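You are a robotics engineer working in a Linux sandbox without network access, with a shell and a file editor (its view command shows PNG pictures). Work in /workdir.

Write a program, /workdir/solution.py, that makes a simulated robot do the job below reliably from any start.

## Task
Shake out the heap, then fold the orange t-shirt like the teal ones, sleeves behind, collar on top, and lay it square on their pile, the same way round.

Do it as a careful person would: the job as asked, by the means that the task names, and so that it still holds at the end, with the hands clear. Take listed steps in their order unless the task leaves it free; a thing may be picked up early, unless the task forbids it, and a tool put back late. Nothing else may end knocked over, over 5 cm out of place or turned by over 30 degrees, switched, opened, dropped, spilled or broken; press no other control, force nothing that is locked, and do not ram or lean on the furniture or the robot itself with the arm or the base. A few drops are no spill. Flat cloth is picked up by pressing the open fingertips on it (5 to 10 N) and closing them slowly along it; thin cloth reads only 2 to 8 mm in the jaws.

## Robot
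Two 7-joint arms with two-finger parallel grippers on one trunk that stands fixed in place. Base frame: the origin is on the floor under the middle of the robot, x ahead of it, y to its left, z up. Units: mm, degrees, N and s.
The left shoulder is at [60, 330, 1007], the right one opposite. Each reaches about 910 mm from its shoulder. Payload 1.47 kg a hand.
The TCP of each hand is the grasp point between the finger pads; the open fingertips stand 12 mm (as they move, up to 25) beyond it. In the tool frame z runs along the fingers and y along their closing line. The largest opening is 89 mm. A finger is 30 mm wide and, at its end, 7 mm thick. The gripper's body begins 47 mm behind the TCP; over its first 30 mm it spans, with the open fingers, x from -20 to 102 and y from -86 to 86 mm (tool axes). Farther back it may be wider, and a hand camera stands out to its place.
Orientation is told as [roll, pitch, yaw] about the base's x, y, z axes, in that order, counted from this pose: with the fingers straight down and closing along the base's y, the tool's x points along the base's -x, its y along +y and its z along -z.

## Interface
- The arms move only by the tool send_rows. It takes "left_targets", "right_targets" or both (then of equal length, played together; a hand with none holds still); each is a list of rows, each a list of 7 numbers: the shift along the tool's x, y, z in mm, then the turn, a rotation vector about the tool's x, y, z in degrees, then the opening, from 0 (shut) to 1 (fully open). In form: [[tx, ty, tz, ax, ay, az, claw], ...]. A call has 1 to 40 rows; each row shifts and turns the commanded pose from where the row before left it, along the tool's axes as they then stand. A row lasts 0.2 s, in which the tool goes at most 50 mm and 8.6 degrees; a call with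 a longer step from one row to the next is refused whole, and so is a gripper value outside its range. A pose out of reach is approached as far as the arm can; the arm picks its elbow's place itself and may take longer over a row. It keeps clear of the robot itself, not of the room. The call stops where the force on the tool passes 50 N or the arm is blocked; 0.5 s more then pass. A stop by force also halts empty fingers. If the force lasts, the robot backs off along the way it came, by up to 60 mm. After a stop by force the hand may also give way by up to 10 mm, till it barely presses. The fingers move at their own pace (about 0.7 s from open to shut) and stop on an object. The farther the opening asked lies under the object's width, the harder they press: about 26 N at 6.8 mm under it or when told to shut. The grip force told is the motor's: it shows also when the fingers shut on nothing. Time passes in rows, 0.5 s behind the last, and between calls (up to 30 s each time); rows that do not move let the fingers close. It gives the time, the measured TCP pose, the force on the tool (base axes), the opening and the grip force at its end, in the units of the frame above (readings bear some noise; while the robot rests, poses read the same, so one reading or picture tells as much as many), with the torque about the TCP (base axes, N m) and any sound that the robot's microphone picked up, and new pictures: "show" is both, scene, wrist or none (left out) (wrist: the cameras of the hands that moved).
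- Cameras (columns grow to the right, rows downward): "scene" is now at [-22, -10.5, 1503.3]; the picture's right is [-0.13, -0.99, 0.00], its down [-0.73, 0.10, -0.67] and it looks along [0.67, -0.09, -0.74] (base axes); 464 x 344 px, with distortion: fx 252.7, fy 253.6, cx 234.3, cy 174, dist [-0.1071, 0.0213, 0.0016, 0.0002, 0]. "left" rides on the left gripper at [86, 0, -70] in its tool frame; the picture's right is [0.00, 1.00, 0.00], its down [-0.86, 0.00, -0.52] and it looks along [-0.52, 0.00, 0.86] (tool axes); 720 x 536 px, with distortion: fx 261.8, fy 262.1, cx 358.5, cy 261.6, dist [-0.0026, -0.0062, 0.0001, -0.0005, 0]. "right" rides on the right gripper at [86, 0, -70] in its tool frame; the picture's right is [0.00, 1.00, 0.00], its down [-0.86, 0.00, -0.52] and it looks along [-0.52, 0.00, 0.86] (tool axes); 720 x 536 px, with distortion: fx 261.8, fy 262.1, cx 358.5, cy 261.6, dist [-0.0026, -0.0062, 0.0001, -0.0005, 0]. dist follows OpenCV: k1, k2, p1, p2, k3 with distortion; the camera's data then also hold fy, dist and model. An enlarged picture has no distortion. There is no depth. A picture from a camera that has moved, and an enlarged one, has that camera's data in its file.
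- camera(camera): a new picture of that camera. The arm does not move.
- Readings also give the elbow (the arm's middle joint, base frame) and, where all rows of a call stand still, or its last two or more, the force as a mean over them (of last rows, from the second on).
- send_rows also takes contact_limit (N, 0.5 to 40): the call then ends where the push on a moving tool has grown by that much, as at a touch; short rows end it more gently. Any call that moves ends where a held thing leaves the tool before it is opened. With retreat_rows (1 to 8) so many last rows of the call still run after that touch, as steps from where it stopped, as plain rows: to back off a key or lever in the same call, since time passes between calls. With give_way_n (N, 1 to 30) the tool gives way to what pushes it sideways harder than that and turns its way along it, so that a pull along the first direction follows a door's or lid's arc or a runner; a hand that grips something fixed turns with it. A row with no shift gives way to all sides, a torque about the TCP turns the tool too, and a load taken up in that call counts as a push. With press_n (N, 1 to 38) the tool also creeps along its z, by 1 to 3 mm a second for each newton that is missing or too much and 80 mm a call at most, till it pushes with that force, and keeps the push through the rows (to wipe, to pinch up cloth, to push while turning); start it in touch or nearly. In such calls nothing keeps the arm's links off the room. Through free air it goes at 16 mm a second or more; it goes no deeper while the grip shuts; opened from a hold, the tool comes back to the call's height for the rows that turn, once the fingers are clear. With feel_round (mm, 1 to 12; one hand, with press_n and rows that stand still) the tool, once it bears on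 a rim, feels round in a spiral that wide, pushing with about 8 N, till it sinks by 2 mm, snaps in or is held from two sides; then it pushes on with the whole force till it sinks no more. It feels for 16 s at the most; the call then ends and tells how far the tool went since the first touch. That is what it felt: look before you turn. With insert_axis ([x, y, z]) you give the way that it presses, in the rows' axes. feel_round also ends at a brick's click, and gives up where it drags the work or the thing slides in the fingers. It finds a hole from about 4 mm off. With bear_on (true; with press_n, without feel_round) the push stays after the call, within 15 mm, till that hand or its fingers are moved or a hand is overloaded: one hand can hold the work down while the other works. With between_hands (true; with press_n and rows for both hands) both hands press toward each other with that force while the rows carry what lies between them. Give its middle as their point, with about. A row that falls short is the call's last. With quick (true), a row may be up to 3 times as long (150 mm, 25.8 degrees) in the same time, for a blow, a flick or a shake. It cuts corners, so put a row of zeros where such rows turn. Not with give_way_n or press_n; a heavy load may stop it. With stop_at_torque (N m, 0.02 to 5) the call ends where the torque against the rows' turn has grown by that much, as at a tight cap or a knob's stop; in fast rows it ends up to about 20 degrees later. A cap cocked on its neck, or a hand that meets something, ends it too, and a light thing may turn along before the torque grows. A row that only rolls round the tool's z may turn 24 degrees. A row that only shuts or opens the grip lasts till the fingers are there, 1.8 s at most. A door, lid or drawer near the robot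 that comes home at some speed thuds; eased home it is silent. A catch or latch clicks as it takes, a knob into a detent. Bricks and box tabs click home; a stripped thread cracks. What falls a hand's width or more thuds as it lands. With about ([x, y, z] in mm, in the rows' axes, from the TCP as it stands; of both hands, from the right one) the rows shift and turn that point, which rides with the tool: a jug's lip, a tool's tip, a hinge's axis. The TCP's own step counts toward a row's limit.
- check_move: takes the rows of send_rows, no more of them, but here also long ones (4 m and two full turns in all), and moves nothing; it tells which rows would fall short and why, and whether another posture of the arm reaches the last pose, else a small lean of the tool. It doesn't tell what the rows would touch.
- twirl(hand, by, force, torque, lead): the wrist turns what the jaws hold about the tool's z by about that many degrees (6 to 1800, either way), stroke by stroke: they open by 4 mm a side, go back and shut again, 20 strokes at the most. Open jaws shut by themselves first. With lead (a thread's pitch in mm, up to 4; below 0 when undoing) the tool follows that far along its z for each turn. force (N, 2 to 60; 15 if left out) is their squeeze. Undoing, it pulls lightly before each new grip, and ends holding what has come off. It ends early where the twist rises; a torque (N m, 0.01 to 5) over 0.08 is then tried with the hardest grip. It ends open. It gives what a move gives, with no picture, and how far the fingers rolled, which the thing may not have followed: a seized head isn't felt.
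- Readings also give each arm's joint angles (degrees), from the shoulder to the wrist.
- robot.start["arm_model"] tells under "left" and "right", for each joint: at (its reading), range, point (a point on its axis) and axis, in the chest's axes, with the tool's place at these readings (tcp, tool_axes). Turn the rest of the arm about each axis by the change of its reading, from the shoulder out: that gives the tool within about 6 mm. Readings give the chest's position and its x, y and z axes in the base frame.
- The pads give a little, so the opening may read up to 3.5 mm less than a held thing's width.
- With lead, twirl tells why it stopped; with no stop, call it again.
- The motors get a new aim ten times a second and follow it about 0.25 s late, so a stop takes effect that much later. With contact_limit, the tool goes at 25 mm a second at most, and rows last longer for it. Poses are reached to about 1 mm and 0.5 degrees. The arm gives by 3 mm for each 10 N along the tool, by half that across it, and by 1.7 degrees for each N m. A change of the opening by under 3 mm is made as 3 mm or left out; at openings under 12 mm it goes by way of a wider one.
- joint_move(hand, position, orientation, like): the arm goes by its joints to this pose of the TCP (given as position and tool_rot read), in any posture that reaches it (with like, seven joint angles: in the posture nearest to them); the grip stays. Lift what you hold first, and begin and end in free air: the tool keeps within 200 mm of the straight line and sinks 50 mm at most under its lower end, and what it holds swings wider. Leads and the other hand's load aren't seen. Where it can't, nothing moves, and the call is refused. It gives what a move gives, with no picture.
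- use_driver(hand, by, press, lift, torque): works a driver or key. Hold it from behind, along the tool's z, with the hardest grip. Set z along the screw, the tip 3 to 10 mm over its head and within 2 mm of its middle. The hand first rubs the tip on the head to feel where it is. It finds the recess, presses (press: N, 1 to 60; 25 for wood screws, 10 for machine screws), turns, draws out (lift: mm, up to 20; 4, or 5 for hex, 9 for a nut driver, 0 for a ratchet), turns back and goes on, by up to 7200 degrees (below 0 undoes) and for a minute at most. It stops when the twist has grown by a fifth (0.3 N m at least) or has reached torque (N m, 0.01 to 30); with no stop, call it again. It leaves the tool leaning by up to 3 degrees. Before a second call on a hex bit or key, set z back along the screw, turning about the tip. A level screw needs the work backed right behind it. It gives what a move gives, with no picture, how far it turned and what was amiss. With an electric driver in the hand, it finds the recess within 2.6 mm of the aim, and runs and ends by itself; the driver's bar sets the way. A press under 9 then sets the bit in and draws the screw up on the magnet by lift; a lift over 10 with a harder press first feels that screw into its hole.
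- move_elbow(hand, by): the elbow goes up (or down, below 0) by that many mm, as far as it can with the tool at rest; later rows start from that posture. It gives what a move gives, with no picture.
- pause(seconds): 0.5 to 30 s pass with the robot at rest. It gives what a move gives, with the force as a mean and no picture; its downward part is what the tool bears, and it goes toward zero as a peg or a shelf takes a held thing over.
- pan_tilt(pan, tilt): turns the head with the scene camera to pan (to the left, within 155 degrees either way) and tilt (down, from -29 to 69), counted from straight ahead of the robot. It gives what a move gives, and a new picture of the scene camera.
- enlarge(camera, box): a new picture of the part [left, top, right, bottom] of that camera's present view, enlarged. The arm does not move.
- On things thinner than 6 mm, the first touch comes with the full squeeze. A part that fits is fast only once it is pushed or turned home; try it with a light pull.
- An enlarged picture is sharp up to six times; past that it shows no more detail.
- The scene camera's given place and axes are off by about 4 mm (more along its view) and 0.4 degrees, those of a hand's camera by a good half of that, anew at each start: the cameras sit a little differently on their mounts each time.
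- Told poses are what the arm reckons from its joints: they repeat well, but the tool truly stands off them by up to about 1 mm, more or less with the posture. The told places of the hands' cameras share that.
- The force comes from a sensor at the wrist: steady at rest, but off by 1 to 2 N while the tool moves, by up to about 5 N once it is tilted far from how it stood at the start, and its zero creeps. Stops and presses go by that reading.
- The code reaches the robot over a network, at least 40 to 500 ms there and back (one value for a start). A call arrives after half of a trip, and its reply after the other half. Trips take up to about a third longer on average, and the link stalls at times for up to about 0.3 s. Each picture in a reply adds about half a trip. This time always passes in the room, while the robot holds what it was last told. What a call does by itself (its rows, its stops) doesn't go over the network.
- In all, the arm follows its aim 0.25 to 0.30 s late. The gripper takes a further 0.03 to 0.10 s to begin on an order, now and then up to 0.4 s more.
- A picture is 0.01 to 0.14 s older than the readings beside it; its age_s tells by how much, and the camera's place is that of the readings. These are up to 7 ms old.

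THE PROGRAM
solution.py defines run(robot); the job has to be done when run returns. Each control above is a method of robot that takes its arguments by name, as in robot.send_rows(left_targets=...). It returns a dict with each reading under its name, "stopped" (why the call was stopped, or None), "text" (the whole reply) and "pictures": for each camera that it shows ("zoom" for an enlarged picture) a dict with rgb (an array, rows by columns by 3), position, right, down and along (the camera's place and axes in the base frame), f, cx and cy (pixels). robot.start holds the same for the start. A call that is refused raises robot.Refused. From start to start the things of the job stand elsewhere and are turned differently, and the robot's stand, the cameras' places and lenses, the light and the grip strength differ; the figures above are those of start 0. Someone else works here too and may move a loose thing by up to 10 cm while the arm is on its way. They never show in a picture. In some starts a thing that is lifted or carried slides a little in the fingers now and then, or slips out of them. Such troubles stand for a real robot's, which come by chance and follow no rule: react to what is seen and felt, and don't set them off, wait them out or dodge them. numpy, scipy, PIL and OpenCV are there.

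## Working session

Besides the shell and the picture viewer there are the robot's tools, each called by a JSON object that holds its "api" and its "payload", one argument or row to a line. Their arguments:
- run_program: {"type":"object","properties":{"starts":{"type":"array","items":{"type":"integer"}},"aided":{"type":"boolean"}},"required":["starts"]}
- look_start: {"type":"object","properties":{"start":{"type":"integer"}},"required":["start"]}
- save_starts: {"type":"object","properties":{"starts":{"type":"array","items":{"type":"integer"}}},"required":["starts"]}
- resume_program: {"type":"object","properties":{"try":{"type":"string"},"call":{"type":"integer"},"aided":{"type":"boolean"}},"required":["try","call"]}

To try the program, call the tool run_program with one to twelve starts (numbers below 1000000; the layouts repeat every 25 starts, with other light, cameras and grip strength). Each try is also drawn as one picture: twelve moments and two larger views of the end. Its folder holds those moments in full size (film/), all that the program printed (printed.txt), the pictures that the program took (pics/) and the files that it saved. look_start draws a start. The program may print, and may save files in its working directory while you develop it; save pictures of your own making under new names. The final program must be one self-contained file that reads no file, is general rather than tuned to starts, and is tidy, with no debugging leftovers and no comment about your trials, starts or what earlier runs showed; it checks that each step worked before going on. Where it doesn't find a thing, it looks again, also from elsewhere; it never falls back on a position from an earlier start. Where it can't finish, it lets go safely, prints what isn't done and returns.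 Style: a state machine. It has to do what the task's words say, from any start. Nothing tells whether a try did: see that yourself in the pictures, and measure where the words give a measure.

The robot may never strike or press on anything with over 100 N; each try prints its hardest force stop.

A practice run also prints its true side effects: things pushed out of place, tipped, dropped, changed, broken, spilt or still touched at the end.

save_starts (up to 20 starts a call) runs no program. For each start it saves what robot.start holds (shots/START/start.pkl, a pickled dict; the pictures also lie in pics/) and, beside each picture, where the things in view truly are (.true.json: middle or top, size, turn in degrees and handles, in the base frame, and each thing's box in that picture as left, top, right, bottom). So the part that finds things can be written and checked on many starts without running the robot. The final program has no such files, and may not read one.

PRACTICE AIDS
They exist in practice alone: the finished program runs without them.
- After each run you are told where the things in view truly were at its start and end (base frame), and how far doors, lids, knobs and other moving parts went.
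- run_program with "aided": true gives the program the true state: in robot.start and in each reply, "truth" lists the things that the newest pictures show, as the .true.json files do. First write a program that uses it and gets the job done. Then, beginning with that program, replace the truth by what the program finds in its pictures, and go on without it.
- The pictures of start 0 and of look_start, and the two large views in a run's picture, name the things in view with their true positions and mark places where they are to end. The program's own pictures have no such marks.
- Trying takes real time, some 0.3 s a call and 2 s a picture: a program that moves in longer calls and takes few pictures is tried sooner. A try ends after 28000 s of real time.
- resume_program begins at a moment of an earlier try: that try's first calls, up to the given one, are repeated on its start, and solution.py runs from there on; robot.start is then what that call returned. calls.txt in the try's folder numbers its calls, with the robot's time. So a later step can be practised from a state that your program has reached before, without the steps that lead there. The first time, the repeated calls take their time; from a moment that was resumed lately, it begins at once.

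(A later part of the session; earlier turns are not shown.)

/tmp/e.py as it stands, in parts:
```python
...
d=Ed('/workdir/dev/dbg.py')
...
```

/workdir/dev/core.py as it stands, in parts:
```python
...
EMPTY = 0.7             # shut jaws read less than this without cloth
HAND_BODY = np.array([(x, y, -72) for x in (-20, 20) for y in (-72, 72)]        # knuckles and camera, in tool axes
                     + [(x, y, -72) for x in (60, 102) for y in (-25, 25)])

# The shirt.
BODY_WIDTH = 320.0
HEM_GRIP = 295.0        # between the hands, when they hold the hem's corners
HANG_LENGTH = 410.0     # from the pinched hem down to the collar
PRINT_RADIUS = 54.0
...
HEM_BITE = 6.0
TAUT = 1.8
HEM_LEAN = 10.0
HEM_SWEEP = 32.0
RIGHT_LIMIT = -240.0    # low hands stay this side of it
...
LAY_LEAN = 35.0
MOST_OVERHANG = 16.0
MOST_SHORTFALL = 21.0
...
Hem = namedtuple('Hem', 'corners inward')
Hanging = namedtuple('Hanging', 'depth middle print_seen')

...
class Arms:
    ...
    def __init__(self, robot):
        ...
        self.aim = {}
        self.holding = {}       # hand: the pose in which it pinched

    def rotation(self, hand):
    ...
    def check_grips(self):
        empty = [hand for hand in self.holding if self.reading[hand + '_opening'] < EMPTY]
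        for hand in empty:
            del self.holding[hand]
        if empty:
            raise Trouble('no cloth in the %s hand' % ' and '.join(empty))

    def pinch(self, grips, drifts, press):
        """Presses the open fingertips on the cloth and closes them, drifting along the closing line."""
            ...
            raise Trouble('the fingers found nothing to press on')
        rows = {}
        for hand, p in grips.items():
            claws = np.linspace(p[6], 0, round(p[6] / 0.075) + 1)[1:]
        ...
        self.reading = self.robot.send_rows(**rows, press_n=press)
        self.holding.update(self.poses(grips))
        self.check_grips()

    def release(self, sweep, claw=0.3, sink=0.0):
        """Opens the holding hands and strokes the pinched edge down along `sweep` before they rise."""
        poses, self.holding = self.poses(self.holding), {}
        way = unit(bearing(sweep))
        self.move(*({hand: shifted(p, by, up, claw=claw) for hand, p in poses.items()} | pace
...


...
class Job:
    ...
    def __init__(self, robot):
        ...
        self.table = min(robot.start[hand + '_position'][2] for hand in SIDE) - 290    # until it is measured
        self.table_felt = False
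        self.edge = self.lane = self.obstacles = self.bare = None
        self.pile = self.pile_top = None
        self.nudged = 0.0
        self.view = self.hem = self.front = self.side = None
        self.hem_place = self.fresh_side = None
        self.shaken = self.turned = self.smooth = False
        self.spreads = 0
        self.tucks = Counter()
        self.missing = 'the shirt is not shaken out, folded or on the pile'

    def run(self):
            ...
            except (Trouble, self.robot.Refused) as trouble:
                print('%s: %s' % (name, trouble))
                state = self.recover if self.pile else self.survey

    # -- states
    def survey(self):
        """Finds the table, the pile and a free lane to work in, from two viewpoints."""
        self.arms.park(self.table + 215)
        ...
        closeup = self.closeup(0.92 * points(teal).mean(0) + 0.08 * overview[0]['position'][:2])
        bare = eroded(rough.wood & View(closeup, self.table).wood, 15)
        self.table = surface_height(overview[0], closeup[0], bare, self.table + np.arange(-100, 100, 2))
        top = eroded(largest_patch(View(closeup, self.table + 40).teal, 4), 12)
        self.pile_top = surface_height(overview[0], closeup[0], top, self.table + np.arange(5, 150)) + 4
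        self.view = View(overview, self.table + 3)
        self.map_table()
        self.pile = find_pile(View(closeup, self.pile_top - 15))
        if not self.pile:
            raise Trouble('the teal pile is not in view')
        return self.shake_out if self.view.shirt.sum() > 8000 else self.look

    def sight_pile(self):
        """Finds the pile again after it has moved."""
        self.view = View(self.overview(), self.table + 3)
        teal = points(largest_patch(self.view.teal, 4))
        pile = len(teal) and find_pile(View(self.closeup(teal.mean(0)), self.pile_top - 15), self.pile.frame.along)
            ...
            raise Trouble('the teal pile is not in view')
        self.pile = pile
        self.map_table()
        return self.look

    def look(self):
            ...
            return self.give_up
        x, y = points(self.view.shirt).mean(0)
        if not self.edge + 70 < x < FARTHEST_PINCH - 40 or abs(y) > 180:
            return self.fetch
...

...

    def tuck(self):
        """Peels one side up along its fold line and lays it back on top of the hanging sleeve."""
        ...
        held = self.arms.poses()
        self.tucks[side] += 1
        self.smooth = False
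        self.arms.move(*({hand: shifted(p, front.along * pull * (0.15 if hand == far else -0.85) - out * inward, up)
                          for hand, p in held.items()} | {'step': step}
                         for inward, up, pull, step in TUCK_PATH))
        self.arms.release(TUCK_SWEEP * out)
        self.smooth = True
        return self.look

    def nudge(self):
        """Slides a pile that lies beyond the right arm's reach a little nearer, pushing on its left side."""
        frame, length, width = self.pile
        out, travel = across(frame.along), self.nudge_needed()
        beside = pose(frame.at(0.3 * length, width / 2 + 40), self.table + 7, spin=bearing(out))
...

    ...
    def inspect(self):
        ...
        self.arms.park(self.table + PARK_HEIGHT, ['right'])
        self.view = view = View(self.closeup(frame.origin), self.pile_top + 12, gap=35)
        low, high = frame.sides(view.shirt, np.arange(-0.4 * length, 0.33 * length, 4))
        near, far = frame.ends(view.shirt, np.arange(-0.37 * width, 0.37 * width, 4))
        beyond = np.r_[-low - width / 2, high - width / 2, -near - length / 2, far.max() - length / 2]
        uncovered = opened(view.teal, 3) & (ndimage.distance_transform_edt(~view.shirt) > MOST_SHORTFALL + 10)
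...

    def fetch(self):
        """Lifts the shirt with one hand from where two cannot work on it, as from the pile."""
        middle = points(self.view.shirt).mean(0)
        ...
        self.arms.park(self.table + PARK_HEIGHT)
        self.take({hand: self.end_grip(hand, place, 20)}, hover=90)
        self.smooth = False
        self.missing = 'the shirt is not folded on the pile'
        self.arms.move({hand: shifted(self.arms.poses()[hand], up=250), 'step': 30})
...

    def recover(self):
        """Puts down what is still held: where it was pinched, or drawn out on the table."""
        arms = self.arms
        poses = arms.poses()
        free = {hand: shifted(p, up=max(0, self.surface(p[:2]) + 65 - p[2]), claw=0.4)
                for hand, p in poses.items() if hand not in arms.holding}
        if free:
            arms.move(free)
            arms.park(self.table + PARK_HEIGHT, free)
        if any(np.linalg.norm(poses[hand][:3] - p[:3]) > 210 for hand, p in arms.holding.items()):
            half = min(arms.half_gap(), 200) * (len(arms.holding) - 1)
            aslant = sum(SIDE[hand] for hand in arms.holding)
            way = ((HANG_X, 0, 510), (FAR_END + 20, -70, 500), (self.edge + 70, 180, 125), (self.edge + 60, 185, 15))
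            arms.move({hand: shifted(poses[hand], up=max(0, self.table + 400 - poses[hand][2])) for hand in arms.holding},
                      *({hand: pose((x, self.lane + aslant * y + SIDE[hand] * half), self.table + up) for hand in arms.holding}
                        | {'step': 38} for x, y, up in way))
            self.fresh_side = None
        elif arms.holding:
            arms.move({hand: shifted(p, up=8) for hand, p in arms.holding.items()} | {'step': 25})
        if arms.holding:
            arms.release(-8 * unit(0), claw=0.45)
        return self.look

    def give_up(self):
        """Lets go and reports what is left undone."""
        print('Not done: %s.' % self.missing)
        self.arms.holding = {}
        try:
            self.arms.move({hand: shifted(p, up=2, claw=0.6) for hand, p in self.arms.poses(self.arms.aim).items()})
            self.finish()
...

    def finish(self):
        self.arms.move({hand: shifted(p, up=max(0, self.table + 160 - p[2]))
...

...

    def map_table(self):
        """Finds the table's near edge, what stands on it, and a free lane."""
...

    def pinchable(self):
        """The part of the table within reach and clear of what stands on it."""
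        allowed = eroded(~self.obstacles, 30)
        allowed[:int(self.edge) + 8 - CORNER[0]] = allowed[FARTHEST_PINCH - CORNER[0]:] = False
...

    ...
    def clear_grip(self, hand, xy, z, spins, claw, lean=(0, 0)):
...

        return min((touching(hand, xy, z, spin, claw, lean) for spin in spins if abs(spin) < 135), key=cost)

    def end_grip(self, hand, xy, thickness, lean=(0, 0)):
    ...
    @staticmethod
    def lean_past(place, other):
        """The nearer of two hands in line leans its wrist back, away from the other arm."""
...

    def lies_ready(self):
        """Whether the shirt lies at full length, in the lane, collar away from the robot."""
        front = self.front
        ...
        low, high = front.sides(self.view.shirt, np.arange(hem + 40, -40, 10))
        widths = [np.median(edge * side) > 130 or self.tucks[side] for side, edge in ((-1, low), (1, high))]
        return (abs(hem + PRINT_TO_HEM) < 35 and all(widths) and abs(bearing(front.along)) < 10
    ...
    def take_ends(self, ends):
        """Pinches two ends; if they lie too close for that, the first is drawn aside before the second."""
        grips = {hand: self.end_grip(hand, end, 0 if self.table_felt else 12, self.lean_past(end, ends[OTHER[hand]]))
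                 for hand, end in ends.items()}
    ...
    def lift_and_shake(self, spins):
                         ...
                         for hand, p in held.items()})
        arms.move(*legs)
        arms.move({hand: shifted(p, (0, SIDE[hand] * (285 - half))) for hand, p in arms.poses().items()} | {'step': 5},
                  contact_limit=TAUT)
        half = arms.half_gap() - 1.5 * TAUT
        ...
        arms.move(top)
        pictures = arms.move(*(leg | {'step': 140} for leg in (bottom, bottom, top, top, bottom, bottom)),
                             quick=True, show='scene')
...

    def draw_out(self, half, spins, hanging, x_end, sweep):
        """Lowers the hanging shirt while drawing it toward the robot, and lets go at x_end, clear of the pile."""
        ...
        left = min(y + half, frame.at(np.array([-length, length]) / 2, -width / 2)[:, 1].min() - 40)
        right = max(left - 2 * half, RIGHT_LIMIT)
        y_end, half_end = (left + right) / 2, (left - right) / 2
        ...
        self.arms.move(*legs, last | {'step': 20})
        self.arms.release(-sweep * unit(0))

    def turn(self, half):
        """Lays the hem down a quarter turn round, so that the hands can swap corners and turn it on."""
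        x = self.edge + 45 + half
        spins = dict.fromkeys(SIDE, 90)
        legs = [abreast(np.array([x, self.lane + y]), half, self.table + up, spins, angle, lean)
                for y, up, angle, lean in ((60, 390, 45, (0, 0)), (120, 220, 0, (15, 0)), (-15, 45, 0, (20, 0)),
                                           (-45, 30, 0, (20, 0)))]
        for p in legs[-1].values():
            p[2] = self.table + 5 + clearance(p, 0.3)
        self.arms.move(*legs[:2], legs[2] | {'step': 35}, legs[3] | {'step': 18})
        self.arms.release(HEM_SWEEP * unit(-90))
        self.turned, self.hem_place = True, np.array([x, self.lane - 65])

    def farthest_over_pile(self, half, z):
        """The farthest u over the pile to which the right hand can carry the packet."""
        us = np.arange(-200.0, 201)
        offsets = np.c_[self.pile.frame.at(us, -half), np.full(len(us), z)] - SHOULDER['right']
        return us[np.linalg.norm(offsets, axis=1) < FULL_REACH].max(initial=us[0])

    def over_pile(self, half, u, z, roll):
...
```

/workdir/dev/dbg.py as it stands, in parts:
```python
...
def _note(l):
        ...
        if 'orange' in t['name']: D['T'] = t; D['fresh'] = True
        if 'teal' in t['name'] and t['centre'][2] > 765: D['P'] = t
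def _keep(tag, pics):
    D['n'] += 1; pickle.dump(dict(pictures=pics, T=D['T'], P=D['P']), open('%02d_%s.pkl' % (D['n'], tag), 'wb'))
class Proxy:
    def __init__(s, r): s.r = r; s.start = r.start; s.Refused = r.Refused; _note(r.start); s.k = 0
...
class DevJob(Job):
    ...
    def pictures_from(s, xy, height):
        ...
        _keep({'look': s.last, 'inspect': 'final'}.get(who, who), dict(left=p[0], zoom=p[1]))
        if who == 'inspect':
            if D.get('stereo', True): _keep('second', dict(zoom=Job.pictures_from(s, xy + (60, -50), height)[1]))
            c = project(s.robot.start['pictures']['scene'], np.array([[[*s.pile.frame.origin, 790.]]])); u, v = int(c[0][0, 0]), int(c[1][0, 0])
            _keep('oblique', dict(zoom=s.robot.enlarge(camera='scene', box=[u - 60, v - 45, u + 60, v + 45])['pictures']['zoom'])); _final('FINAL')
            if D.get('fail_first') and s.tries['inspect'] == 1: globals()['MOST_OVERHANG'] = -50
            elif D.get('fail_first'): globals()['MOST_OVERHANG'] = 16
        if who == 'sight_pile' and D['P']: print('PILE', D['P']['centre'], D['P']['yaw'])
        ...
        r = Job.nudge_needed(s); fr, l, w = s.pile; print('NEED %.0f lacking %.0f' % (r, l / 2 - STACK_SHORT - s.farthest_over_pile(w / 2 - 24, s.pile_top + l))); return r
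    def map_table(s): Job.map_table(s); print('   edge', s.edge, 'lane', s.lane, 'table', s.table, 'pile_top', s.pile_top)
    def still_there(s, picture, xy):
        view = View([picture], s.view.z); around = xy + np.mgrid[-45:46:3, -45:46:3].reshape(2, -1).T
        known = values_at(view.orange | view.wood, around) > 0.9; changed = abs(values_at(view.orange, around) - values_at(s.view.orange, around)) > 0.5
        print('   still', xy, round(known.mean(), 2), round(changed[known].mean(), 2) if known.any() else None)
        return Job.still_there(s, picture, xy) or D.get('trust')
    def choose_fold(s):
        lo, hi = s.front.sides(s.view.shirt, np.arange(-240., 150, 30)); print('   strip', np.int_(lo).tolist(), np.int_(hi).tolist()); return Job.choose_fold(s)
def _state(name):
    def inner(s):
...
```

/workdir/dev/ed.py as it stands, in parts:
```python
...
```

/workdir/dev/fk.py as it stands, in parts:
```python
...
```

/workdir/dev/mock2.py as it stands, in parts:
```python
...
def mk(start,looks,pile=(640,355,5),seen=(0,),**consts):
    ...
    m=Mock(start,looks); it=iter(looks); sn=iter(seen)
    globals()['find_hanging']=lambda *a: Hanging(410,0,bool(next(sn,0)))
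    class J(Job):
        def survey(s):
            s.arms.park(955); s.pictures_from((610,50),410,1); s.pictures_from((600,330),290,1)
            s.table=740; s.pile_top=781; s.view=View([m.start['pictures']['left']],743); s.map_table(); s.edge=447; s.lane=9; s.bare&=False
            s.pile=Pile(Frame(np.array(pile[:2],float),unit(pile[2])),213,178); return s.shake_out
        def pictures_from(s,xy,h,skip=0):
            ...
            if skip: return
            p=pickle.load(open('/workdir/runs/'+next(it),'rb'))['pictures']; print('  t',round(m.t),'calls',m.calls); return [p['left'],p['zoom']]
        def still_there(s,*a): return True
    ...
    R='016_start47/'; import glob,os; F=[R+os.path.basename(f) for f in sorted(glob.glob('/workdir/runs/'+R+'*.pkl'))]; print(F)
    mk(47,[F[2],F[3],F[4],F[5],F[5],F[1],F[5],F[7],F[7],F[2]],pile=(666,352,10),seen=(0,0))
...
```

```bash
cd /workdir/dev; python3 - <<'E'
import glob,re,numpy as np
for f in sorted(glob.glob('/workdir/runs/01[678]_start*/log.txt')):
    L=open(f).read(); h=re.findall(r'surface_height ([\d.]+)',L); t=re.findall(r'== look table ([\d.]+)',L)
    print(f[15:25].replace('_start',':'),'%.0f/%.0f>%.0f'%(float(h[0]),float(h[1]),float(t[0]) if t else 0),end=' | ')
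E
echo; grep -B3 "has been moved" ../runs/018_start50/log.txt | cut -c1-150; grep -m1 -B8 "== sight_pile" ../runs/018_start59/log.txt | grep -v "^#" | cut -c1-150; grep -m1 find_pile ../runs/018_start59/log.txt;  python3 - <<'E'
from show import *
ims=seq('018',50,4,7,box=(380,900,-260,480))+seq('018',59,3,3,box=(380,900,-260,480))+[toppk('/workdir/runs/018_start59/01_survey.pkl',(380,900,-260,480)),pk('/workdir/runs/018_start61/01_survey.pkl')[0]['rgb'],pk('/workdir/runs/018_start61/02_survey.pkl')[0]['rgb']]
mont(ims,4,250)
E
```

```text
16:25 743/772>741 | 16:30 731/775>739 | 16:32 737/776>740 | 16:33 730/772>741 | 16:35 735/769>739 | 16:37 733/771>740 | 16:38 742/778>740 | 16:39 751/776>739 | 16:40 740/777>740 | 16:45 744/778>740 | 16:47 742/777>741 | 16:48 732/774>740 | 17:25 745/775>741 | 17:26 746/774>741 | 17:27 740/771>740 | 17:30 729/774>739 | 17:32 737/774>740 | 17:33 730/771>740 | 17:35 737/769>739 | 17:37 735/772>740 | 17:38 740/778>740 | 17:39 749/776>739 | 17:45 740/776>740 | 17:47 742/777>740 | 18:50 736/776>740 | 18:51 737/776>740 | 18:52 739/770>740 | 18:53 735/777>741 | 18:54 737/770>740 | 18:55 739/776>740 | 18:56 748/778>740 | 18:57 738/775>740 | 18:58 740/776>741 | 18:59 760/782>741 | 18:60 733/771>740 | 18:61 719/778>734 | 
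#55 take<tuck t=140.2 w=572 l [818, 78, 811] op30.8 F[-0.5, -0.5, -0.3] e234 q[19, 61, 0, 52, -10, 45, 24] | r [482, 88, 815] op31.9 F[0.1, 0.0, 0.2] 
     T [[435, 146, 749], [445, -16, 740], [766, -23, 741], [732, 210, 746]] [857.0, -9.0, 742.0] 0.69 766.0
   still [818.55  80.03] 0.86 0.44
tuck: the shirt has been moved
     T [[749, -156, 742], [746, 158, 747], [483, 220, 746], [463, -187, 741]] [570.0, -4.0, 742.0] 0.68 771.0
== look table 741.300647308605
     T [[749, -156, 742], [746, 158, 747], [483, 220, 746], [463, -187, 741]] [570.0, -4.0, 742.0] 0.68 771.0
     T [[749, -156, 742], [746, 158, 747], [483, 220, 746], [463, -187, 741]] [570.0, -4.0, 742.0] 0.68 771.0
     T [[749, -156, 742], [746, 158, 747], [483, 220, 746], [463, -187, 741]] [570.0, -4.0, 742.0] 0.68 771.0
== sight_pile table 741.300647308605
   find_pile Pile(frame=Frame(origin=array([637.18, 355.86]), along=array([ 1.  , -0.02])), length=223.0, width=185.0)
```

View /tmp/m.png

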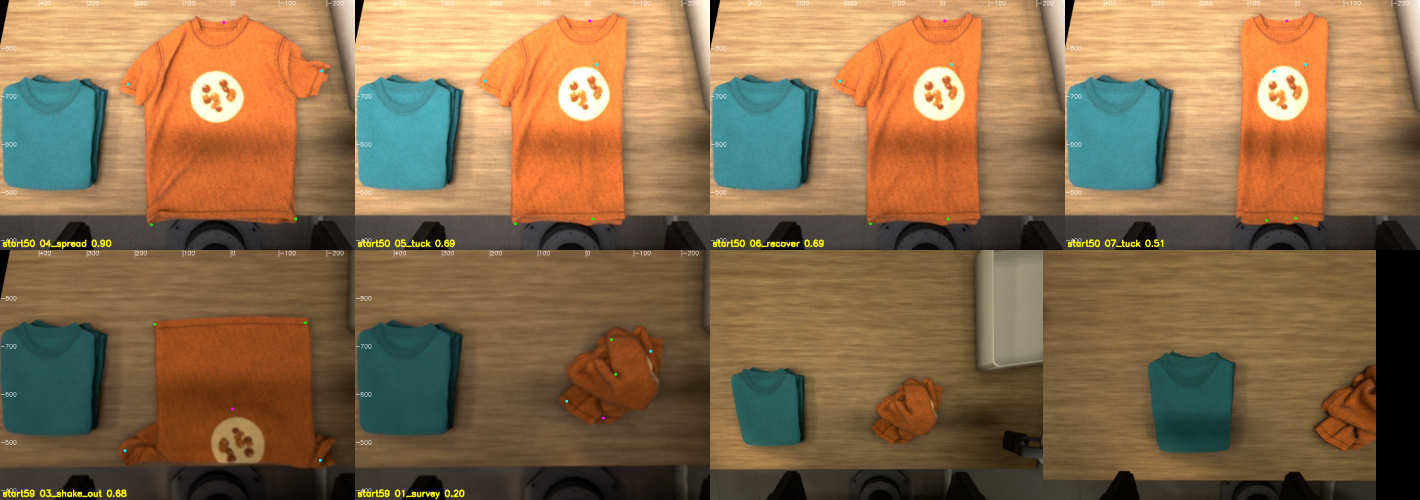

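```bash
cd /workdir/dev; cp core.py core_018.py; python3 - <<'E'
from ik import *
np.set_printoptions(precision=0,suppress=True,legacy='1.25')
def case(name,l,r):
    l=in_reach('left',l); r=in_reach('right',r); ql,a=ik('left',l); qr,b=ik('right',r); return dist(ql,qr)[0],int(ql[3]),int(qr[3])
x=450+45+140; sp=dict.fromkeys(SIDE,90)
for leg in ((60, 390, 45, (0, 0)), (120, 220, 0, (15, 0)),(90,305,22,(7,0)),(40,440,45,(0,0)),(110,430,10,(10,0)),(110,430,10,(25,0)),(110,430,20,(20,0)),(135,220,0,(15,0)),(135,220,0,(25,0)),(120,330,5,(25,0))):
    y,up,an,le=leg; P=abreast(np.array([x,9+y]),140,740+up,sp,an,le); print(leg,case('',P['left'],P['right']),P['left'][:5],P['right'][:5])
def lean(hand,place,other):
    way=unit(bearing(other-SHOULDER[OTHER[hand]][:2])); d=abs(across(way)@(place-other))
    return float(np.interp(d,(120,230),(37,0))) if other[0]>place[0]+100 else 0,d
print('near right: near, far, d, lean, wrist distance, (link distance, elbows)')
for near in ((460,-135),(460,-60),(460,0),(460,60),(520,-60),(520,40),(600,-40)):
    out=[]
    for dx,dy in ((185,0),(185,100),(185,200),(300,0),(300,120),(390,0)):
        n=np.array(near,float); f=n+(dx,dy)
        if f[0]>870: continue
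        k,d=lean('right',n,f); r=touching('right',n,740,0,.42,(k,0)); l=touching('left',f,740,0,.42)
        w=np.linalg.norm(r[:3]-272*axes(r)[:,2]-SHOULDER['right']); out.append('%d,%d:d%d k%d w%d %d'%(dx,dy,d,k,w,case('',l,r)[0]))
    print(near,' | '.join(out))
E
```

```text
(60, 390, 45, (0, 0)) (238, 62, 63) [ 734.  168. 1130.   25.   -4.] [ 536.  -30. 1130.    4.    1.]
(120, 220, 0, (15, 0)) (81, 63, 86) [775. 129. 960.  20.  -1.] [495. 129. 960.  15.   0.]
(90, 305, 22, (7, 0)) (162, 62, 80) [ 765.  151. 1045.   23.   -2.] [ 505.   47. 1045.    7.    0.]
(40, 440, 45, (0, 0)) (249, 62, 64) [ 734.  148. 1180.   32.   -5.] [ 536.  -50. 1180.    9.    3.]
(110, 430, 10, (10, 0)) (126, 63, 63) [ 773.  143. 1170.   38.   -4.] [ 497.   95. 1170.   19.    4.]
(110, 430, 10, (25, 0)) (113, 61, 66) [ 773.  143. 1170.   38.   -2.] [ 497.   95. 1170.   25.    0.]
(110, 430, 20, (20, 0)) (149, 63, 63) [ 767.  167. 1170.   36.   -2.] [ 503.   71. 1170.   20.    0.]
(135, 220, 0, (15, 0)) (76, 62, 83) [775. 144. 960.  19.  -1.] [495. 144. 960.  15.   0.]
(135, 220, 0, (25, 0)) (85, 74, 92) [775. 144. 960.  25.   0.] [495. 144. 960.  25.   0.]
(120, 330, 5, (25, 0)) (100, 62, 84) [ 774.  141. 1070.   28.   -0.] [ 496.  117. 1070.   25.    0.]
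near right: near, far, d, lean, wrist distance, (link distance, elbows)
(460, -135) 185,0:d115 k37 w317 195 | 185,100:d182 k15 w390 217 | 185,200:d258 k0 w445 259 | 300,0:d165 k21 w368 144 | 300,120:d240 k0 w445 218 | 390,0:d197 k10 w408 115
(460, -60) 185,0:d102 k37 w367 208 | 185,100:d171 k19 w419 215 | 185,200:d247 k0 w482 248 | 300,0:d146 k28 w391 177 | 300,120:d219 k3 w471 214 | 390,0:d172 k19 w420 144
(460, 0) 185,0:d90 k37 w414 205 | 185,100:d160 k23 w449 213 | 185,200:d235 k0 w518 238 | 300,0:d127 k34 w419 188 | 300,120:d201 k9 w490 210 | 390,0:d150 k26 w438 170
(460, 60) 185,0:d77 k37 w463 201 | 185,100:d147 k27 w483 214 | 185,200:d220 k3 w550 228 | 300,0:d107 k37 w463 186 | 300,120:d180 k16 w513 203 | 390,0:d126 k34 w467 167
(520, -60) 185,0:d95 k37 w410 170 | 185,100:d167 k21 w461 204 | 185,200:d244 k0 w533 245 | 300,0:d136 k31 w427 151 | 300,120:d213 k5 w515 201
(520, 40) 185,0:d75 k37 w482 169 | 185,100:d148 k27 w506 200 | 185,200:d223 k2 w583 228 | 300,0:d106 k37 w482 155 | 300,120:d182 k15 w543 189
(600, -40) 185,0:d84 k37 w485 120 | 185,100:d158 k24 w527 176 | 185,200:d236 k0 w612 231
```

```bash
cd /workdir/dev; python3 - <<'E'
import pickle,glob,os,re
exec(open('core.py').read())
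out=[]
for s in [25,30,32,33,35,37,38,39,40,45,47,48]:
    a=pickle.load(open(f'../shots/{s}/start.pkl','rb'))['pictures']['left']; b=pickle.load(open(f'../runs/016_start{s}/01_survey.pkl','rb'))['pictures']
    bare=eroded(View([b['left'],b['zoom']],730).wood&View([a],730).wood,15)
    out.append(surface_height(b['left'],a,bare,730+np.arange(-100,100,2.)))
print(out)
for f in sorted(glob.glob('../runs/01[78]_start*/*_spread.pkl')):
    d=pickle.load(open(f,'rb')); p=d['pictures']; v=View([p['left'],p['zoom']],743); fr=find_front(v,unit(0),184)
    if not fr: continue
    off=(points(v.print).mean(0)-fr.origin)@across(fr.along); hem=np.median(fr.ends(v.shirt,np.arange(-60.,61,5))[0]); lo,hi=fr.sides(v.shirt,np.arange(hem+40,-40,10))
    C=np.array(d['T']['own_corners'])[:2,:2]; cv=sorted(int((c-fr.origin)@across(fr.along)) for c in C)
    print(f[9:11],f[17:22],'off%3.0f a%.2f hem%.0f med%.0f min%.0f'%(off,v.print.sum()/np.pi/54**2,hem,np.median(hi-lo),np.min(hi-lo)),cv,end=' | ')
E
```

```text
[746.0, 744.0, 740.0, 746.0, 748.0, 734.0, 736.0, 724.0, 738.0, 738.0, 736.0, 740.0]
17 25/04 off  4 a1.02 hem-243 med321 min319 [-147, 157] | 17 25/17 off -5 a1.01 hem-247 med317 min315 [-140, 168] | 17 26/13 off -1 a1.05 hem-260 med325 min323 [-151, 164] | 17 27/05 off  8 a1.04 hem-252 med317 min315 [-154, 156] | 17 27/23 off  5 a1.03 hem-247 med316 min314 [-142, 153] | 17 32/04 off  1 a1.08 hem-253 med316 min309 [-144, 155] | 17 32/08 off  0 a1.07 hem-250 med315 min312 [-154, 148] | 17 33/04 off 10 a1.04 hem-246 med312 min311 [-158, 149] | 17 33/20 off  2 a1.04 hem-242 med315 min312 [-147, 163] | 17 35/05 off  3 a1.02 hem-249 med309 min308 [-140, 153] | 17 37/04 off  7 a1.02 hem-257 med314 min312 [-156, 156] | 17 38/05 off  4 a1.06 hem-253 med327 min326 [-164, 152] | 17 39/04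 off  8 a1.06 hem-265 med323 min321 [-154, 162] | 17 39/23 off  4 a0.91 hem-284 med278 min259 [-111, 82] | 17 39/24 off  4 a0.92 hem-282 med282 min265 [-124, 69] | 17 45/04 off  5 a1.03 hem-243 med323 min321 [-151, 151] | 17 47/04 off  5 a1.04 hem-260 med320 min318 [-155, 154] | 18 50/04 off  8 a1.09 hem-255 med312 min308 [-157, 143] | 18 50/16 off  7 a1.08 hem-253 med316 min312 [-154, 151] | 18 51/05 off 13 a1.04 hem-255 med321 min316 [-147, 153] | 18 51/16 off -2 a1.03 hem-258 med319 min312 [-149, 157] | 18 51/25 off 14 a0.99 hem-236 med304 min297 [-74, 202] | 18 51/26 off -6 a1.04 hem-236 med312 min308 [-114, 173] | 18 52/05 off  6 a1.05 hem-255 med324 min324 [-152, 155] | 18 52/17 off -9 a1.02 hem-250 med310 min295 [-81, 146] | 18 52/18 off-23 a0.97 hem-233 med322 min313 [-125, 101] | 18 54/05 off 16 a1.00 hem-252 med319 min312 [-154, 140] | 18 54/19 off -5 a1.02 hem-259 med312 min311 [-139, 157] | 18 55/04 off  4 a1.03 hem-248 med322 min321 [-148, 154] | 18 55/18 off -6 a1.04 hem-251 med314 min312 [-150, 149] | 18 55/27 off -4 a0.91 hem-257 med308 min301 [-144, 147] | 18 56/05 off 10 a1.05 hem-254 med319 min316 [-156, 148] | 18 56/16 off -3 a1.03 hem-258 med315 min314 [-148, 148] | 18 56/27 off -5 a1.03 hem-263 med315 min313 [-151, 152] | 18 57/04 off  7 a1.06 hem-242 med322 min320 [-152, 149] | 18 57/15 off  1 a1.04 hem-248 med318 min316 [-155, 153] | 18 58/04 off 12 a1.03 hem-265 med315 min313 [-147, 151] | 18 58/15 off  1 a1.05 hem-261 med324 min323 [-163, 161] | 18 59/08 off  8 a1.07 hem-263 med318 min315 [-141, 155] | 18 59/11 off  2 a0.92 hem-256 med278 min266 [-142, 114] | 18 59/12 off -5 a0.93 hem-249 med272 min264 [-141, 117] | 18 59/15 off -4 a0.75 hem-274 med275 min262 [-119, 112] | 18 59/16 off 10 a0.88 hem-270 med293 min283 [-89, 156] | 18 60/04 off  7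 a1.02 hem-242 med320 min318 [-152, 148] | 18 61/07 off -1 a1.02 hem-262 med310 min302 [-157, 157] | 
```

```bash
cd /workdir/dev; python3 - <<'E'
from ed import Ed
e=Ed()
e.between("HAND_BODY = ","\n\n# The shirt.","""HAND_BODY = np.array([(x, y, -72) for x in (-20, 20) for y in range(-72, 73, 36)]      # in tool axes: knuckles,
                     + [(x, y, -72) for x in (60, 102) for y in (-25, 0, 25)]           # camera
                     + [(x, y, -45) for x in (-15, 15) for y in (-42, 42)])             # and finger links
CRAMPED = 385.0         # a wrist nearer to its shoulder drops the elbow""")
e.rep("HANG_LENGTH = 410.0 ","SLEEVE_GRIP = 372.0     # at least this much, when they hold both sleeves\nHANG_LENGTH = 410.0 ")
e.rep("TAUT = 1.8\n","TAUT = 1.8\nSHAKES = 1\n")
e.rep("MOST_OVERHANG = 16.0","MOST_OVERHANG = 15.0")
# Arms
e.rep("""        self.holding = {}       # hand: the pose in which it pinched
""","""        self.pinched = {}       # hand: the pose in which it shut, till it opens again
        self.holding = set()    # those of them that have cloth
""")
e.rep("""        empty = [hand for hand in self.holding if self.reading[hand + '_opening'] < EMPTY]
        for hand in empty:
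            del self.holding[hand]
        if empty:
            raise Trouble('no cloth in the %s hand' % ' and '.join(empty))
""","""        empty = {hand for hand in self.holding if self.reading[hand + '_opening'] < EMPTY}
        self.holding -= empty
        if empty:
            raise Trouble('no cloth in the %s hand' % ' and '.join(sorted(empty)))
""")
e.between("    def pinch(self, grips","        rows = {}\n","""    def press(self, poses, force):
        \"\"\"Lets the fingertips sink from these poses till they press with that force.\"\"\"
        resting = {hand: self.reading[hand + '_ft_force'][2] for hand in poses}
        for _ in range(8):
            rows = {hand + '_targets': [[0, 0, 0, 0, 0, 0, float(p[6])]] * 3 for hand, p in poses.items()}
            self.reading = self.robot.send_rows(**rows, press_n=force)
            if self.reading['stopped']:
                raise Trouble(self.reading['stopped'])
            if all(self.reading[hand + '_ft_force'][2] > min(resting[hand], 0) + 0.4 * force for hand in poses):
                return
        raise Trouble('the fingers found nothing to press on')

    def pinch(self, grips, drifts, press):
        \"\"\"Presses the open fingertips on the cloth and closes them, drifting along the closing line.\"\"\"
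        self.move(*({hand: backed_off(p, up) for hand, p in grips.items()} | {'rows': rows}
                    for up, rows in ((20, 1), (8, 2))))
        self.press(grips, press)
""")
e.rep("""        self.holding.update(self.poses(grips))
""","""        self.pinched.update(self.poses(grips))
        self.holding.update(grips)
""")
e.rep("""        poses, self.holding = self.poses(self.holding), {}
""","""        poses, self.pinched, self.holding = self.poses(self.pinched), {}, set()
""")
e.rep('"""Opens the holding hands and strokes','"""Opens the shut hands and strokes')
# Job
e.between("        self.table_felt = False\n","        self.tucks = Counter()","""        self.edge = self.lane = self.obstacles = self.bare = None
        self.pile = self.pile_top = None
        self.nudged = 0.0
        self.view = self.hem = self.front = self.side = None
        self.shaken = self.smooth = False
        self.mishaps = 0            # steps in a row that went wrong
        self.shakes = 0             # shake-outs since the hem was last held
        self.fresh_side = None      # where the end lies that hung lowest the time before
        self.hem_guess = None       # set while the hem's ends can be trusted to be its corners
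""")
e.rep("""                print('%s: %s' % (name, trouble))
""","""                print('%s: %s' % (name, trouble))
                self.mishaps += 1
""")
e.rep("Hanging = namedtuple(","HemGuess = namedtuple('HemGuess', 'middle inward tries')\nHanging = namedtuple(")
e.between("        bare = eroded(rough.wood &","    def sight_pile","""        bare = eroded(rough.wood & View(closeup, self.table).wood, 15)
        self.table = surface_height(overview[0], closeup[0], bare, self.table + np.arange(-100, 100, 2))
        self.feel_table(View(overview, self.table))
        top = eroded(largest_patch(View(closeup, self.table + 40).teal, 4), 12)
        self.pile_top = surface_height(overview[0], closeup[0], top, self.table + np.arange(5, 150)) + 4
        self.view = View(overview, self.table + 3)
        ground = opened(self.view.wood | self.view.shirt, 8)[:, -150 - CORNER[1]:150 - CORNER[1]]
        self.edge = float(np.median(ground.argmax(0)) + CORNER[0])
        self.bare = eroded(self.view.wood, 6)
        self.pile = find_pile(View(closeup, self.pile_top - 15))
        if not self.pile:
            raise Trouble('the teal pile is not in view')
        return self.look

""")
e.rep('"""Finds the table, the pile and a free lane to work in, from two viewpoints."""','"""Finds the table and the pile, from two viewpoints."""')
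e.rep("""        self.pile = pile
        self.map_table()
""","""        self.pile, self.bare = pile, eroded(self.view.wood, 6)
""")
e.between("        x, y = points(self.view.shirt).mean(0)\n","    def tuck(self):","""        self.map_obstacles()
        x, y = points(self.view.shirt).mean(0)
        if self.mishaps >= 3 or not self.edge + 70 < x < FARTHEST_PINCH - 40 or abs(y) > 180:
            return self.fetch
        if (self.view.teal & self.bare).sum() > 1200:
            return self.sight_pile
        self.front = find_front(self.view, unit(0), self.pile.width)
        if self.smooth and self.front and self.lies_ready():
            return self.choose_fold()
        self.smooth = False
        self.tucks.clear()
        guess = self.hem_guess
        self.hem = guess and guess.tries and find_hem(self.view, guess.middle)
        if self.hem and self.hem.inward @ guess.inward > 0.85 and np.max(self.hem.corners, 0)[0] < FARTHEST_PINCH - 35:
            return self.spread
        return self.shake_out

    def shake_out(self):
        \"\"\"Takes two ends, shakes the shirt and draws it out; once they are the sleeves, the hem shows.\"\"\"
        ends = find_ends(self.view, self.pinchable(), self.fresh_side)
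        ends = dict(zip(SIDE, sorted(ends, key=lambda end: -end[1])))
        self.take_ends(ends)
        spins = dict.fromkeys(SIDE, 0)
        half, hanging = self.lift_and_shake(spins)
        self.shakes += 1
        self.missing = 'the shirt is shaken out, but not folded or on the pile'
        self.draw_out(half, spins, hanging)
        self.fresh_side = SIDE[max(ends, key=lambda hand: ends[hand][0])]
        if self.shakes > 4 or (2 * half > SLEEVE_GRIP and 0.6 < hanging.depth / HANG_LENGTH < 0.93):
            self.hem_guess = HemGuess(None, unit(180), 3)
        return self.look

    def spread(self):
        \"\"\"Hangs the shirt from its hem corners and lays it flat, or turns it if its front faces the robot.\"\"\"
        corners, inward = np.maximum(self.hem.corners, (self.edge + 12, -np.inf)), self.hem.inward
        right, left = sorted(corners, key=lambda corner: -corner[0] if inward[1] > 0.7 else corner[1])
        spin = wrapped(bearing(inward) + 90, -60, 180)
        choices = {wrapped(spin + flip + off): abs(off) + flip / 3 for flip in (0, 180) for off in range(-40, 41, 10)}
        grips = {hand: self.clear_grip(hand, corner, self.surface(corner), choices, 0.35, self.lean_past(hand, corner, other))
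                 for hand, corner, other in (('left', left, right), ('right', right, left))}
        self.take(grips, drift=15 * inward)
        tries, self.shakes = self.hem_guess.tries - 1, 0
        spins = {hand: 90 * np.sign(wrapped(p[5] + 90 - bearing(left - right))) for hand, p in grips.items()}
        half, hanging = self.lift_and_shake(spins)
        if abs(2 * half - HEM_GRIP) > 35 or hanging.depth < HANG_LENGTH - 45:
            print('spread: the shirt does not hang from both hem corners')
            self.draw_out(half, spins, hanging)
            self.fresh_side = 0
        elif hanging.print_seen:
            self.hem_guess = HemGuess(self.turn(half), unit(90), max(tries, 1))
        else:
            self.draw_out(half, spins, Hanging(HANG_LENGTH, 0, False), np.clip(HEM_X, self.edge + 6, self.edge + 20), HEM_SWEEP)
            self.hem_guess, self.fresh_side = HemGuess(np.array([self.edge, self.lane]), unit(0), tries), 0
            self.smooth = True
        return self.look

""")
e.rep("""        self.tucks[side] += 1
        self.smooth = False
""","""        self.tucks[side] += 1
        self.smooth, self.hem_guess = False, None
""")
e.rep("""        self.arms.release(TUCK_SWEEP * out)
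        self.smooth = True
""","""        self.arms.release(TUCK_SWEEP * out)
        self.smooth, self.mishaps = True, 0
""")
e.between("        self.view = view = View(self.closeup(frame.origin)","        near, far = frame.ends(view.shirt, np.arange(-0.37","""        us, edges = np.arange(-0.4 * length, 0.33 * length, 4), []
        for side in (1, -1):        # each side from straight above it
            self.view = view = View(self.closeup(frame.at(0, side * width / 2)), self.pile_top + 12, gap=35)
            edges.append(side * frame.sides(view.shirt, us)[side > 0] - width / 2)
""")
e.rep("beyond = np.r_[-low - width / 2, high - width / 2, -near","beyond = np.r_[edges[0], edges[1], -near")
e.rep("""        self.take({hand: self.end_grip(hand, place, 20)}, hover=90)
        self.smooth = False
""","""        self.take({hand: self.end_grip(hand, place, 20)}, hover=90)
        self.smooth, self.mishaps, self.shakes = False, 0, 0
""")
e.rep('"""Lifts the shirt with one hand from where two cannot work on it, as from the pile."""','"""Lifts the shirt with one hand where two cannot get on with it, as from the pile."""')
e.between("    def recover(self):","    def finish(self):","""    def recover(self):
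        \"\"\"Puts down what is still held: straight away, or drawn out on the table if it is high up.\"\"\"
        arms = self.arms
        poses = arms.poses()
        if any(poses[hand][2] - p[2] > 200 for hand, p in arms.pinched.items()):
            arms.pinched = {hand: arms.pinched[hand] for hand in arms.holding}
            self.withdraw([hand for hand in SIDE if hand not in arms.holding])
            if arms.holding:
                self.draw_aslant()
            self.fresh_side = self.hem_guess = None
        elif arms.pinched:
            arms.move({hand: shifted(poses[hand], up=min(0, max(p[2], self.surface(poses[hand][:2])) + 12 - poses[hand][2]))
                       for hand, p in arms.pinched.items()} | {'step': 25})
        if arms.pinched:
            arms.release(-8 * unit(0), claw=0.45)
        self.withdraw(SIDE)
        return self.look

    def give_up(self):
        \"\"\"Lets go and reports what is left undone.\"\"\"
        print('Not done: %s.' % self.missing)
        self.arms.holding.clear()
        try:
            self.arms.move({hand: shifted(p, up=2, claw=0.6) for hand, p in self.arms.poses(self.arms.aim).items()})
            self.finish()
        except (Trouble, self.robot.Refused) as trouble:
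            print('The hands could not be drawn back: %s' % trouble)

""")
e.between("    def map_table(self):","    def pinchable(self):","""    def feel_table(self, view):
        \"\"\"Measures the table's height by touching a bare spot.\"\"\"
        spots = points(eroded(view.wood, 50))
        if not len(spots):
            raise Trouble('no bare spot of the table is in view')
        above = pose(spots[np.linalg.norm(spots - (540, 160), axis=1).argmin()], self.table + 32, claw=0.35)
        self.arms.move({'left': shifted(above, up=140)}, {'left': shifted(above, up=30)}, {'left': above, 'step': 12})
        self.arms.press({'left': above}, PRESS)
        self.table = self.arms.tip('left')[2] - 3
        self.arms.move({'left': shifted(above, up=140)})

    def map_obstacles(self):
        \"\"\"Finds what stands on the table, and a free lane between it and the pile.\"\"\"
        view = self.view
        x, y = np.indices(EXTENT) + CORNER[:, None, None]
        own_hand = (x < self.edge + 200) & (y < -290)
        standing = opened(view.grey & ~view.shirt & (x > self.edge + 40) & ~own_hand, 8)
        taken = points((standing | opened(view.teal, 5)) & (x < self.edge + 470))[:, 1]
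        self.lane = min(max(LANE, taken[taken < 0].max(initial=-300) + 190), taken[taken > 0].min(initial=300) - 190)
        self.obstacles = ~eroded(~standing, 16)

""")
e.rep("allowed = eroded(~self.obstacles, 30)","allowed = eroded(~self.obstacles, 20)")
e.rep("""        return min((touching(hand, xy, z, spin, claw, lean) for spin in spins if abs(spin) < 135), key=cost)
""","""        best = min((touching(hand, xy, z, spin, claw, lean) for spin in spins if abs(spin) < 135), key=cost)
        if self.headroom(best) < 0:
            raise Trouble('there is no room for the %s hand' % hand)
        return best
""")
e.between("    def lean_past(place, other):","    def lies_ready","""    def lean_past(hand, place, other):
        \"\"\"The nearer of two hands in line leans its wrist back, away from the other arm.\"\"\"
        if other[0] - place[0] <= IN_LINE:
            return 0, 0
        ahead, aside = place - SHOULDER[hand][:2]
        room = np.clip((ahead - np.sqrt(max(CRAMPED ** 2 - aside ** 2, 0))) / HAND_LENGTH, 0, 1)
        return min(np.interp(abs(other[1] - place[1]), (100, ABREAST), (NEAR_LEAN, 0)), np.degrees(np.arcsin(room))), 0

""")
e.between("        widths = [np.median(edge * side)","    def choose_fold","""        halves = [self.pile.width / 2 if self.tucks[side] else BODY_WIDTH / 2 for side in (-1, 1)]
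        return (abs(hem + PRINT_TO_HEM) < 35 and np.median(high - low) > sum(halves) - 22 and abs(bearing(front.along)) < 10
                and abs(front.origin[1] - self.lane) < 50 and abs(front.origin[0] - PRINT_TO_HEM - self.edge) < 45)

""")
e.rep('"""Whether the shirt lies at full length, in the lane, collar away from the robot."""','"""Whether the shirt lies at full length and width, in the lane, collar away from the robot."""')
e.rep("known = values_at(view.orange | view.wood, around) > 0.9","known = values_at((view.orange | view.wood) & (view.rgb.max(2) < 250), around) > 0.9")
e.rep("self.end_grip(hand, end, 0 if self.table_felt else 12, self.lean_past(end, ends[OTHER[hand]]))","self.end_grip(hand, end, 0, self.lean_past(hand, end, ends[OTHER[hand]]))")
e.rep("""        arms.move(*legs)
        arms.move({hand: shifted(p, (0, SIDE[hand] * (285""","""        arms.move(*legs)
        self.fresh_side, self.hem_guess = None, None
        arms.move({hand: shifted(p, (0, SIDE[hand] * (285""")
e.rep("for leg in (bottom, bottom, top, top, bottom, bottom)),","for leg in (bottom, bottom) + SHAKES * (top, top, bottom, bottom)),")
e.rep("""    def draw_out(self, half, spins, hanging, x_end, sweep):""","""    def draw_out(self, half, spins, hanging, x_end=None, sweep=8):""")
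e.rep("""        frame, length, width = self.pile
        left = min(y + half,""","""        x_end = x_end or np.clip(FAR_END - depth, self.edge + 30, self.edge + 70)
        frame, length, width = self.pile
        nearby = points(self.obstacles[:int(x_end) + 130 - CORNER[0], :-CORNER[1]])[:, 1]
        left = min(y + half,""")
e.rep("right = max(left - 2 * half, RIGHT_LIMIT)","right = max(left - 2 * half, RIGHT_LIMIT, nearby.max(initial=-np.inf) + 45)")
e.rep("""        self.arms.release(-sweep * unit(0))
""","""        self.arms.release(-sweep * unit(0))
        self.mishaps = 0

    def draw_aslant(self):
        \"\"\"Draws out a shirt that hangs in no known way; from one hand it goes across the lane.\"\"\"
        arms = self.arms
        half = min(arms.half_gap(), 200) * (len(arms.holding) - 1)
        aslant = sum(SIDE[hand] for hand in arms.holding)
        way = ((HANG_X, 0, 510), (FAR_END + 50, -70, 490), (self.edge + 90, 170, 125), (self.edge + 70, 180, 15))
        arms.move({hand: shifted(p, up=max(0, self.table + 400 - p[2])) for hand, p in arms.poses(arms.holding).items()},
                  *({hand: pose((x, self.lane + aslant * y + SIDE[hand] * half), self.table + up) for hand in arms.holding}
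                    | {'step': 38} for x, y, up in way))

    def withdraw(self, hands):
        \"\"\"Opens and raises empty hands, then parks them.\"\"\"
        raised = {hand: shifted(p, up=max(0, self.surface(p[:2]) + 95 - p[2]), claw=0.4)
                  for hand, p in self.arms.poses(hands).items()}
        if raised:
            self.arms.move(raised, {hand: shifted(p, (0, 50 * SIDE[hand]), 20) for hand, p in raised.items()})
            self.arms.park(self.table + PARK_HEIGHT, hands)
""")
e.rep('"""Lays the hem down a quarter turn round, so that the hands can swap corners and turn it on."""','"""Lays the hem down a quarter turn round, for the hands to swap corners. Returns its middle."""')
e.between("                for y, up, angle, lean in ((60, 390","        for p in legs[-1]","""                for y, up, angle, lean in ((40, 445, 50, (0, 0)), (110, 430, 20, (15, 0)), (120, 220, 0, (18, 0)),
                                           (-15, 45, 0, (20, 0)), (-45, 30, 0, (20, 0)))]
""")
e.rep("self.arms.move(*legs[:2], legs[2] | {'step': 35}, legs[3] | {'step': 18})","self.arms.move(*legs[:3], legs[3] | {'step': 35}, legs[4] | {'step': 18})")
e.rep("        self.turned, self.hem_place = True, np.array([x, self.lane - 65])\n","        self.mishaps = 0\n        return np.array([x, self.lane - 65])\n")
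e.rep("self.shaken = self.smooth = False","self.smooth = False         # spread, and not disturbed since")
e.save()
d=Ed('/workdir/dev/dbg.py')
d.rep("def map_table(s): Job.map_table(s); print('   edge', s.edge, 'lane', s.lane, 'table', s.table, 'pile_top', s.pile_top)","def map_obstacles(s): Job.map_obstacles(s); print('   edge', s.edge, 'lane', s.lane, 'table', s.table, 'pile_top', s.pile_top, 'obst', points(s.obstacles).min(0, initial=999)[0], points(s.obstacles).max(0, initial=-999)[1], s.mishaps, s.hem_guess)")
d.rep("values_at(view.orange | view.wood, around)","values_at((view.orange | view.wood) & (view.rgb.max(2) < 250), around)")
d.between("        if who == 'inspect':","            c = project(s.robot.start","        if who == 'inspect' and xy[1] < s.pile.frame.origin[1]:\n")
d.rep("globals()['MOST_OVERHANG'] = 16","globals()['MOST_OVERHANG'] = 15")
d.rep("""        if 'teal' in t['name'] and t['centre'][2] > 765: D['P'] = t""","""        if 'teal' in t['name'] and t['centre'][2] > 765: D['P'] = t
        if 'basket' in t['name']:
            if 'B' in D and np.hypot(*np.subtract(t['centre'], D['B'])[:2]) > 4: print('BASKET', D['B'], t['centre'])
            if 'B' not in D or np.hypot(*np.subtract(t['centre'], D['B'])[:2]) > 4: D['B'] = t['centre']""")
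d.rep("    def choose_fold(s):\n","    def choose_fold(s):\n        if not s.tucks[1] + s.tucks[-1]: print('OFF %.0f' % ((points(s.view.print).mean(0) - s.front.origin) @ across(s.front.along)))\n")
d.save()
m=Ed('/workdir/dev/mock2.py')
m.rep("s.map_table(); s.edge=447; s.lane=9; s.bare&=False","s.edge=447; s.map_obstacles(); s.bare=s.view.wood&False; s.feel_table(s.view); s.table=740")
m.rep("Hanging(410,0,bool(next(sn,0)))","Hanging(410 if sys._getframe(2).f_code.co_name=='spread' else 300,0,bool(next(sn,0))); globals()['SLEEVE_GRIP']=100")
m.rep("p=pickle.load(open('/workdir/runs/'+next(it),'rb'))['pictures'];","p=pickle.load(open('/workdir/runs/'+next(it),'rb'))['pictures'];")
m.rep("F[5],F[7],F[7],F[2]]","F[5],F[7],F[7],F[7],F[2]]"); m.rep("F[5],F[7],F[9],F[9],F[2]]","F[5],F[6],F[8],F[8],F[8],F[2]]"); m.rep("['016_start39/08_shake_out.pkl',F[2]","[F[2]")
m.save()
E
grep -n "self.shaken\|self.turned\|hem_place\|table_felt\|self.spreads\|map_table" core.py; python3 mock2.py 2>&1 | cut -c1-160 | tail -70
```

```text
== shake_out
   grip left [567.8   5.2 749.   37.    0.    0.    0.4] 36
   grip right [791.2 -63.  744.6  18.    0.    0.    0.4] 43
  t 50 calls 23
== spread
   grip left [770.7  87.5 745.1   5.5 -19.2 106.    0.3] 38
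   grip right [ 747.6 -170.5  741.8    0.5    7.    86.     0.3] 45
  t 85 calls 37
== tuck
  t 110 calls 47
== tuck
  t 136 calls 57
== nudge
== sight_pile
  t 147 calls 62
  t 149 calls 64
  t 159 calls 68
== stack
== inspect
  t 192 calls 79
  t 194 calls 81
inspect: the shirt is not square on the pile (30 mm off)
== fetch
  t 195 calls 83
   grip left [746.  289.  801.    0.    0.    0.    0.4] 65
== recover
  t 246 calls 101
== shake_out
   grip left [479.7 201.8 740.    0.    0.    0.    0.4] 45
   grip right [ 740.1 -172.2  740.5    0.     2.    90.     0.4] 45
out of pictures
['016_start38/01_survey.pkl', '016_start38/02_survey.pkl', '016_start38/03_shake_out.pkl', '016_start38/04_spread.pkl', '016_start38/05_spread.pkl', '016_start3
== shake_out
   grip left [588.5  35.5 740.    0.    0.    0.    0.4] 45
   grip right [ 687.7 -176.7  740.     0.     0.     0.     0.4] 45
  t 58 calls 29
== spread
   grip left [730.1 146.4 740.    0.    0.   92.7   0.3] 45
   grip right [ 742.4 -122.4  744.4   -0.8   17.    92.7    0.3] 43
  t 92 calls 43
== shake_out
   grip left [799.3 162.6 743.1  12.    0.    0.    0.4] 44
   grip right [483.3 -28.  742.9  11.2   0.    0.    0.4] 44
  t 125 calls 57
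== shake_out
   grip left [466.7 174.4 740.    0.    0.    0.    0.4] 45
   grip right [867.1 -69.7 749.4  39.    0.    0.    0.4] 35
  t 159 calls 71
== shake_out
   grip left [480.5 -66.8 749.   37.    0.    0.    0.4] 36
   grip right [876.9 -75.6 750.   42.    0.    0.    0.4] 33
  t 192 calls 85
== shake_out
   grip left [485.2 -89.7 749.   37.    0.    0.    0.4] 36
   grip right [ 878.9 -103.5  749.4   39.     0.     0.     0.4] 35
  t 226 calls 99
Traceback (most recent call last):
  File "/workdir/dev/mock2.py", line 31, in <module>
    mk(38,[F[2],F[3],F[4],F[5],F[6],F[8],F[8],F[8],F[2]],pile=(633,355,0),seen=(0,0,1))
    ~~^^^^^^^^^^^^^^^^^^^^^^^^^^^^^^^^^^^^^^^^^^^^^^^^^^^^^^^^^^^^^^^^^^^^^^^^^^^^^^^^^
  File "/workdir/dev/mock2.py", line 25, in mk
    try: J(m).run(); print('end',round(m.t))
         ~~~~~~~~^^
  File "<string>", line 633, in run
  File "<string>", line 678, in look
  File "<string>", line 875, in overview
  File "/workdir/dev/mock2.py", line 18, in pictures_from
    p=pickle.load(open('/workdir/runs/'+next(it),'rb'))['pictures']; print('  t',round(m.t),'calls',m.calls); return [p['left'],p['zoom']]
                                                                                                                      ~^^^^^^^^
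KeyError: 'left'
```

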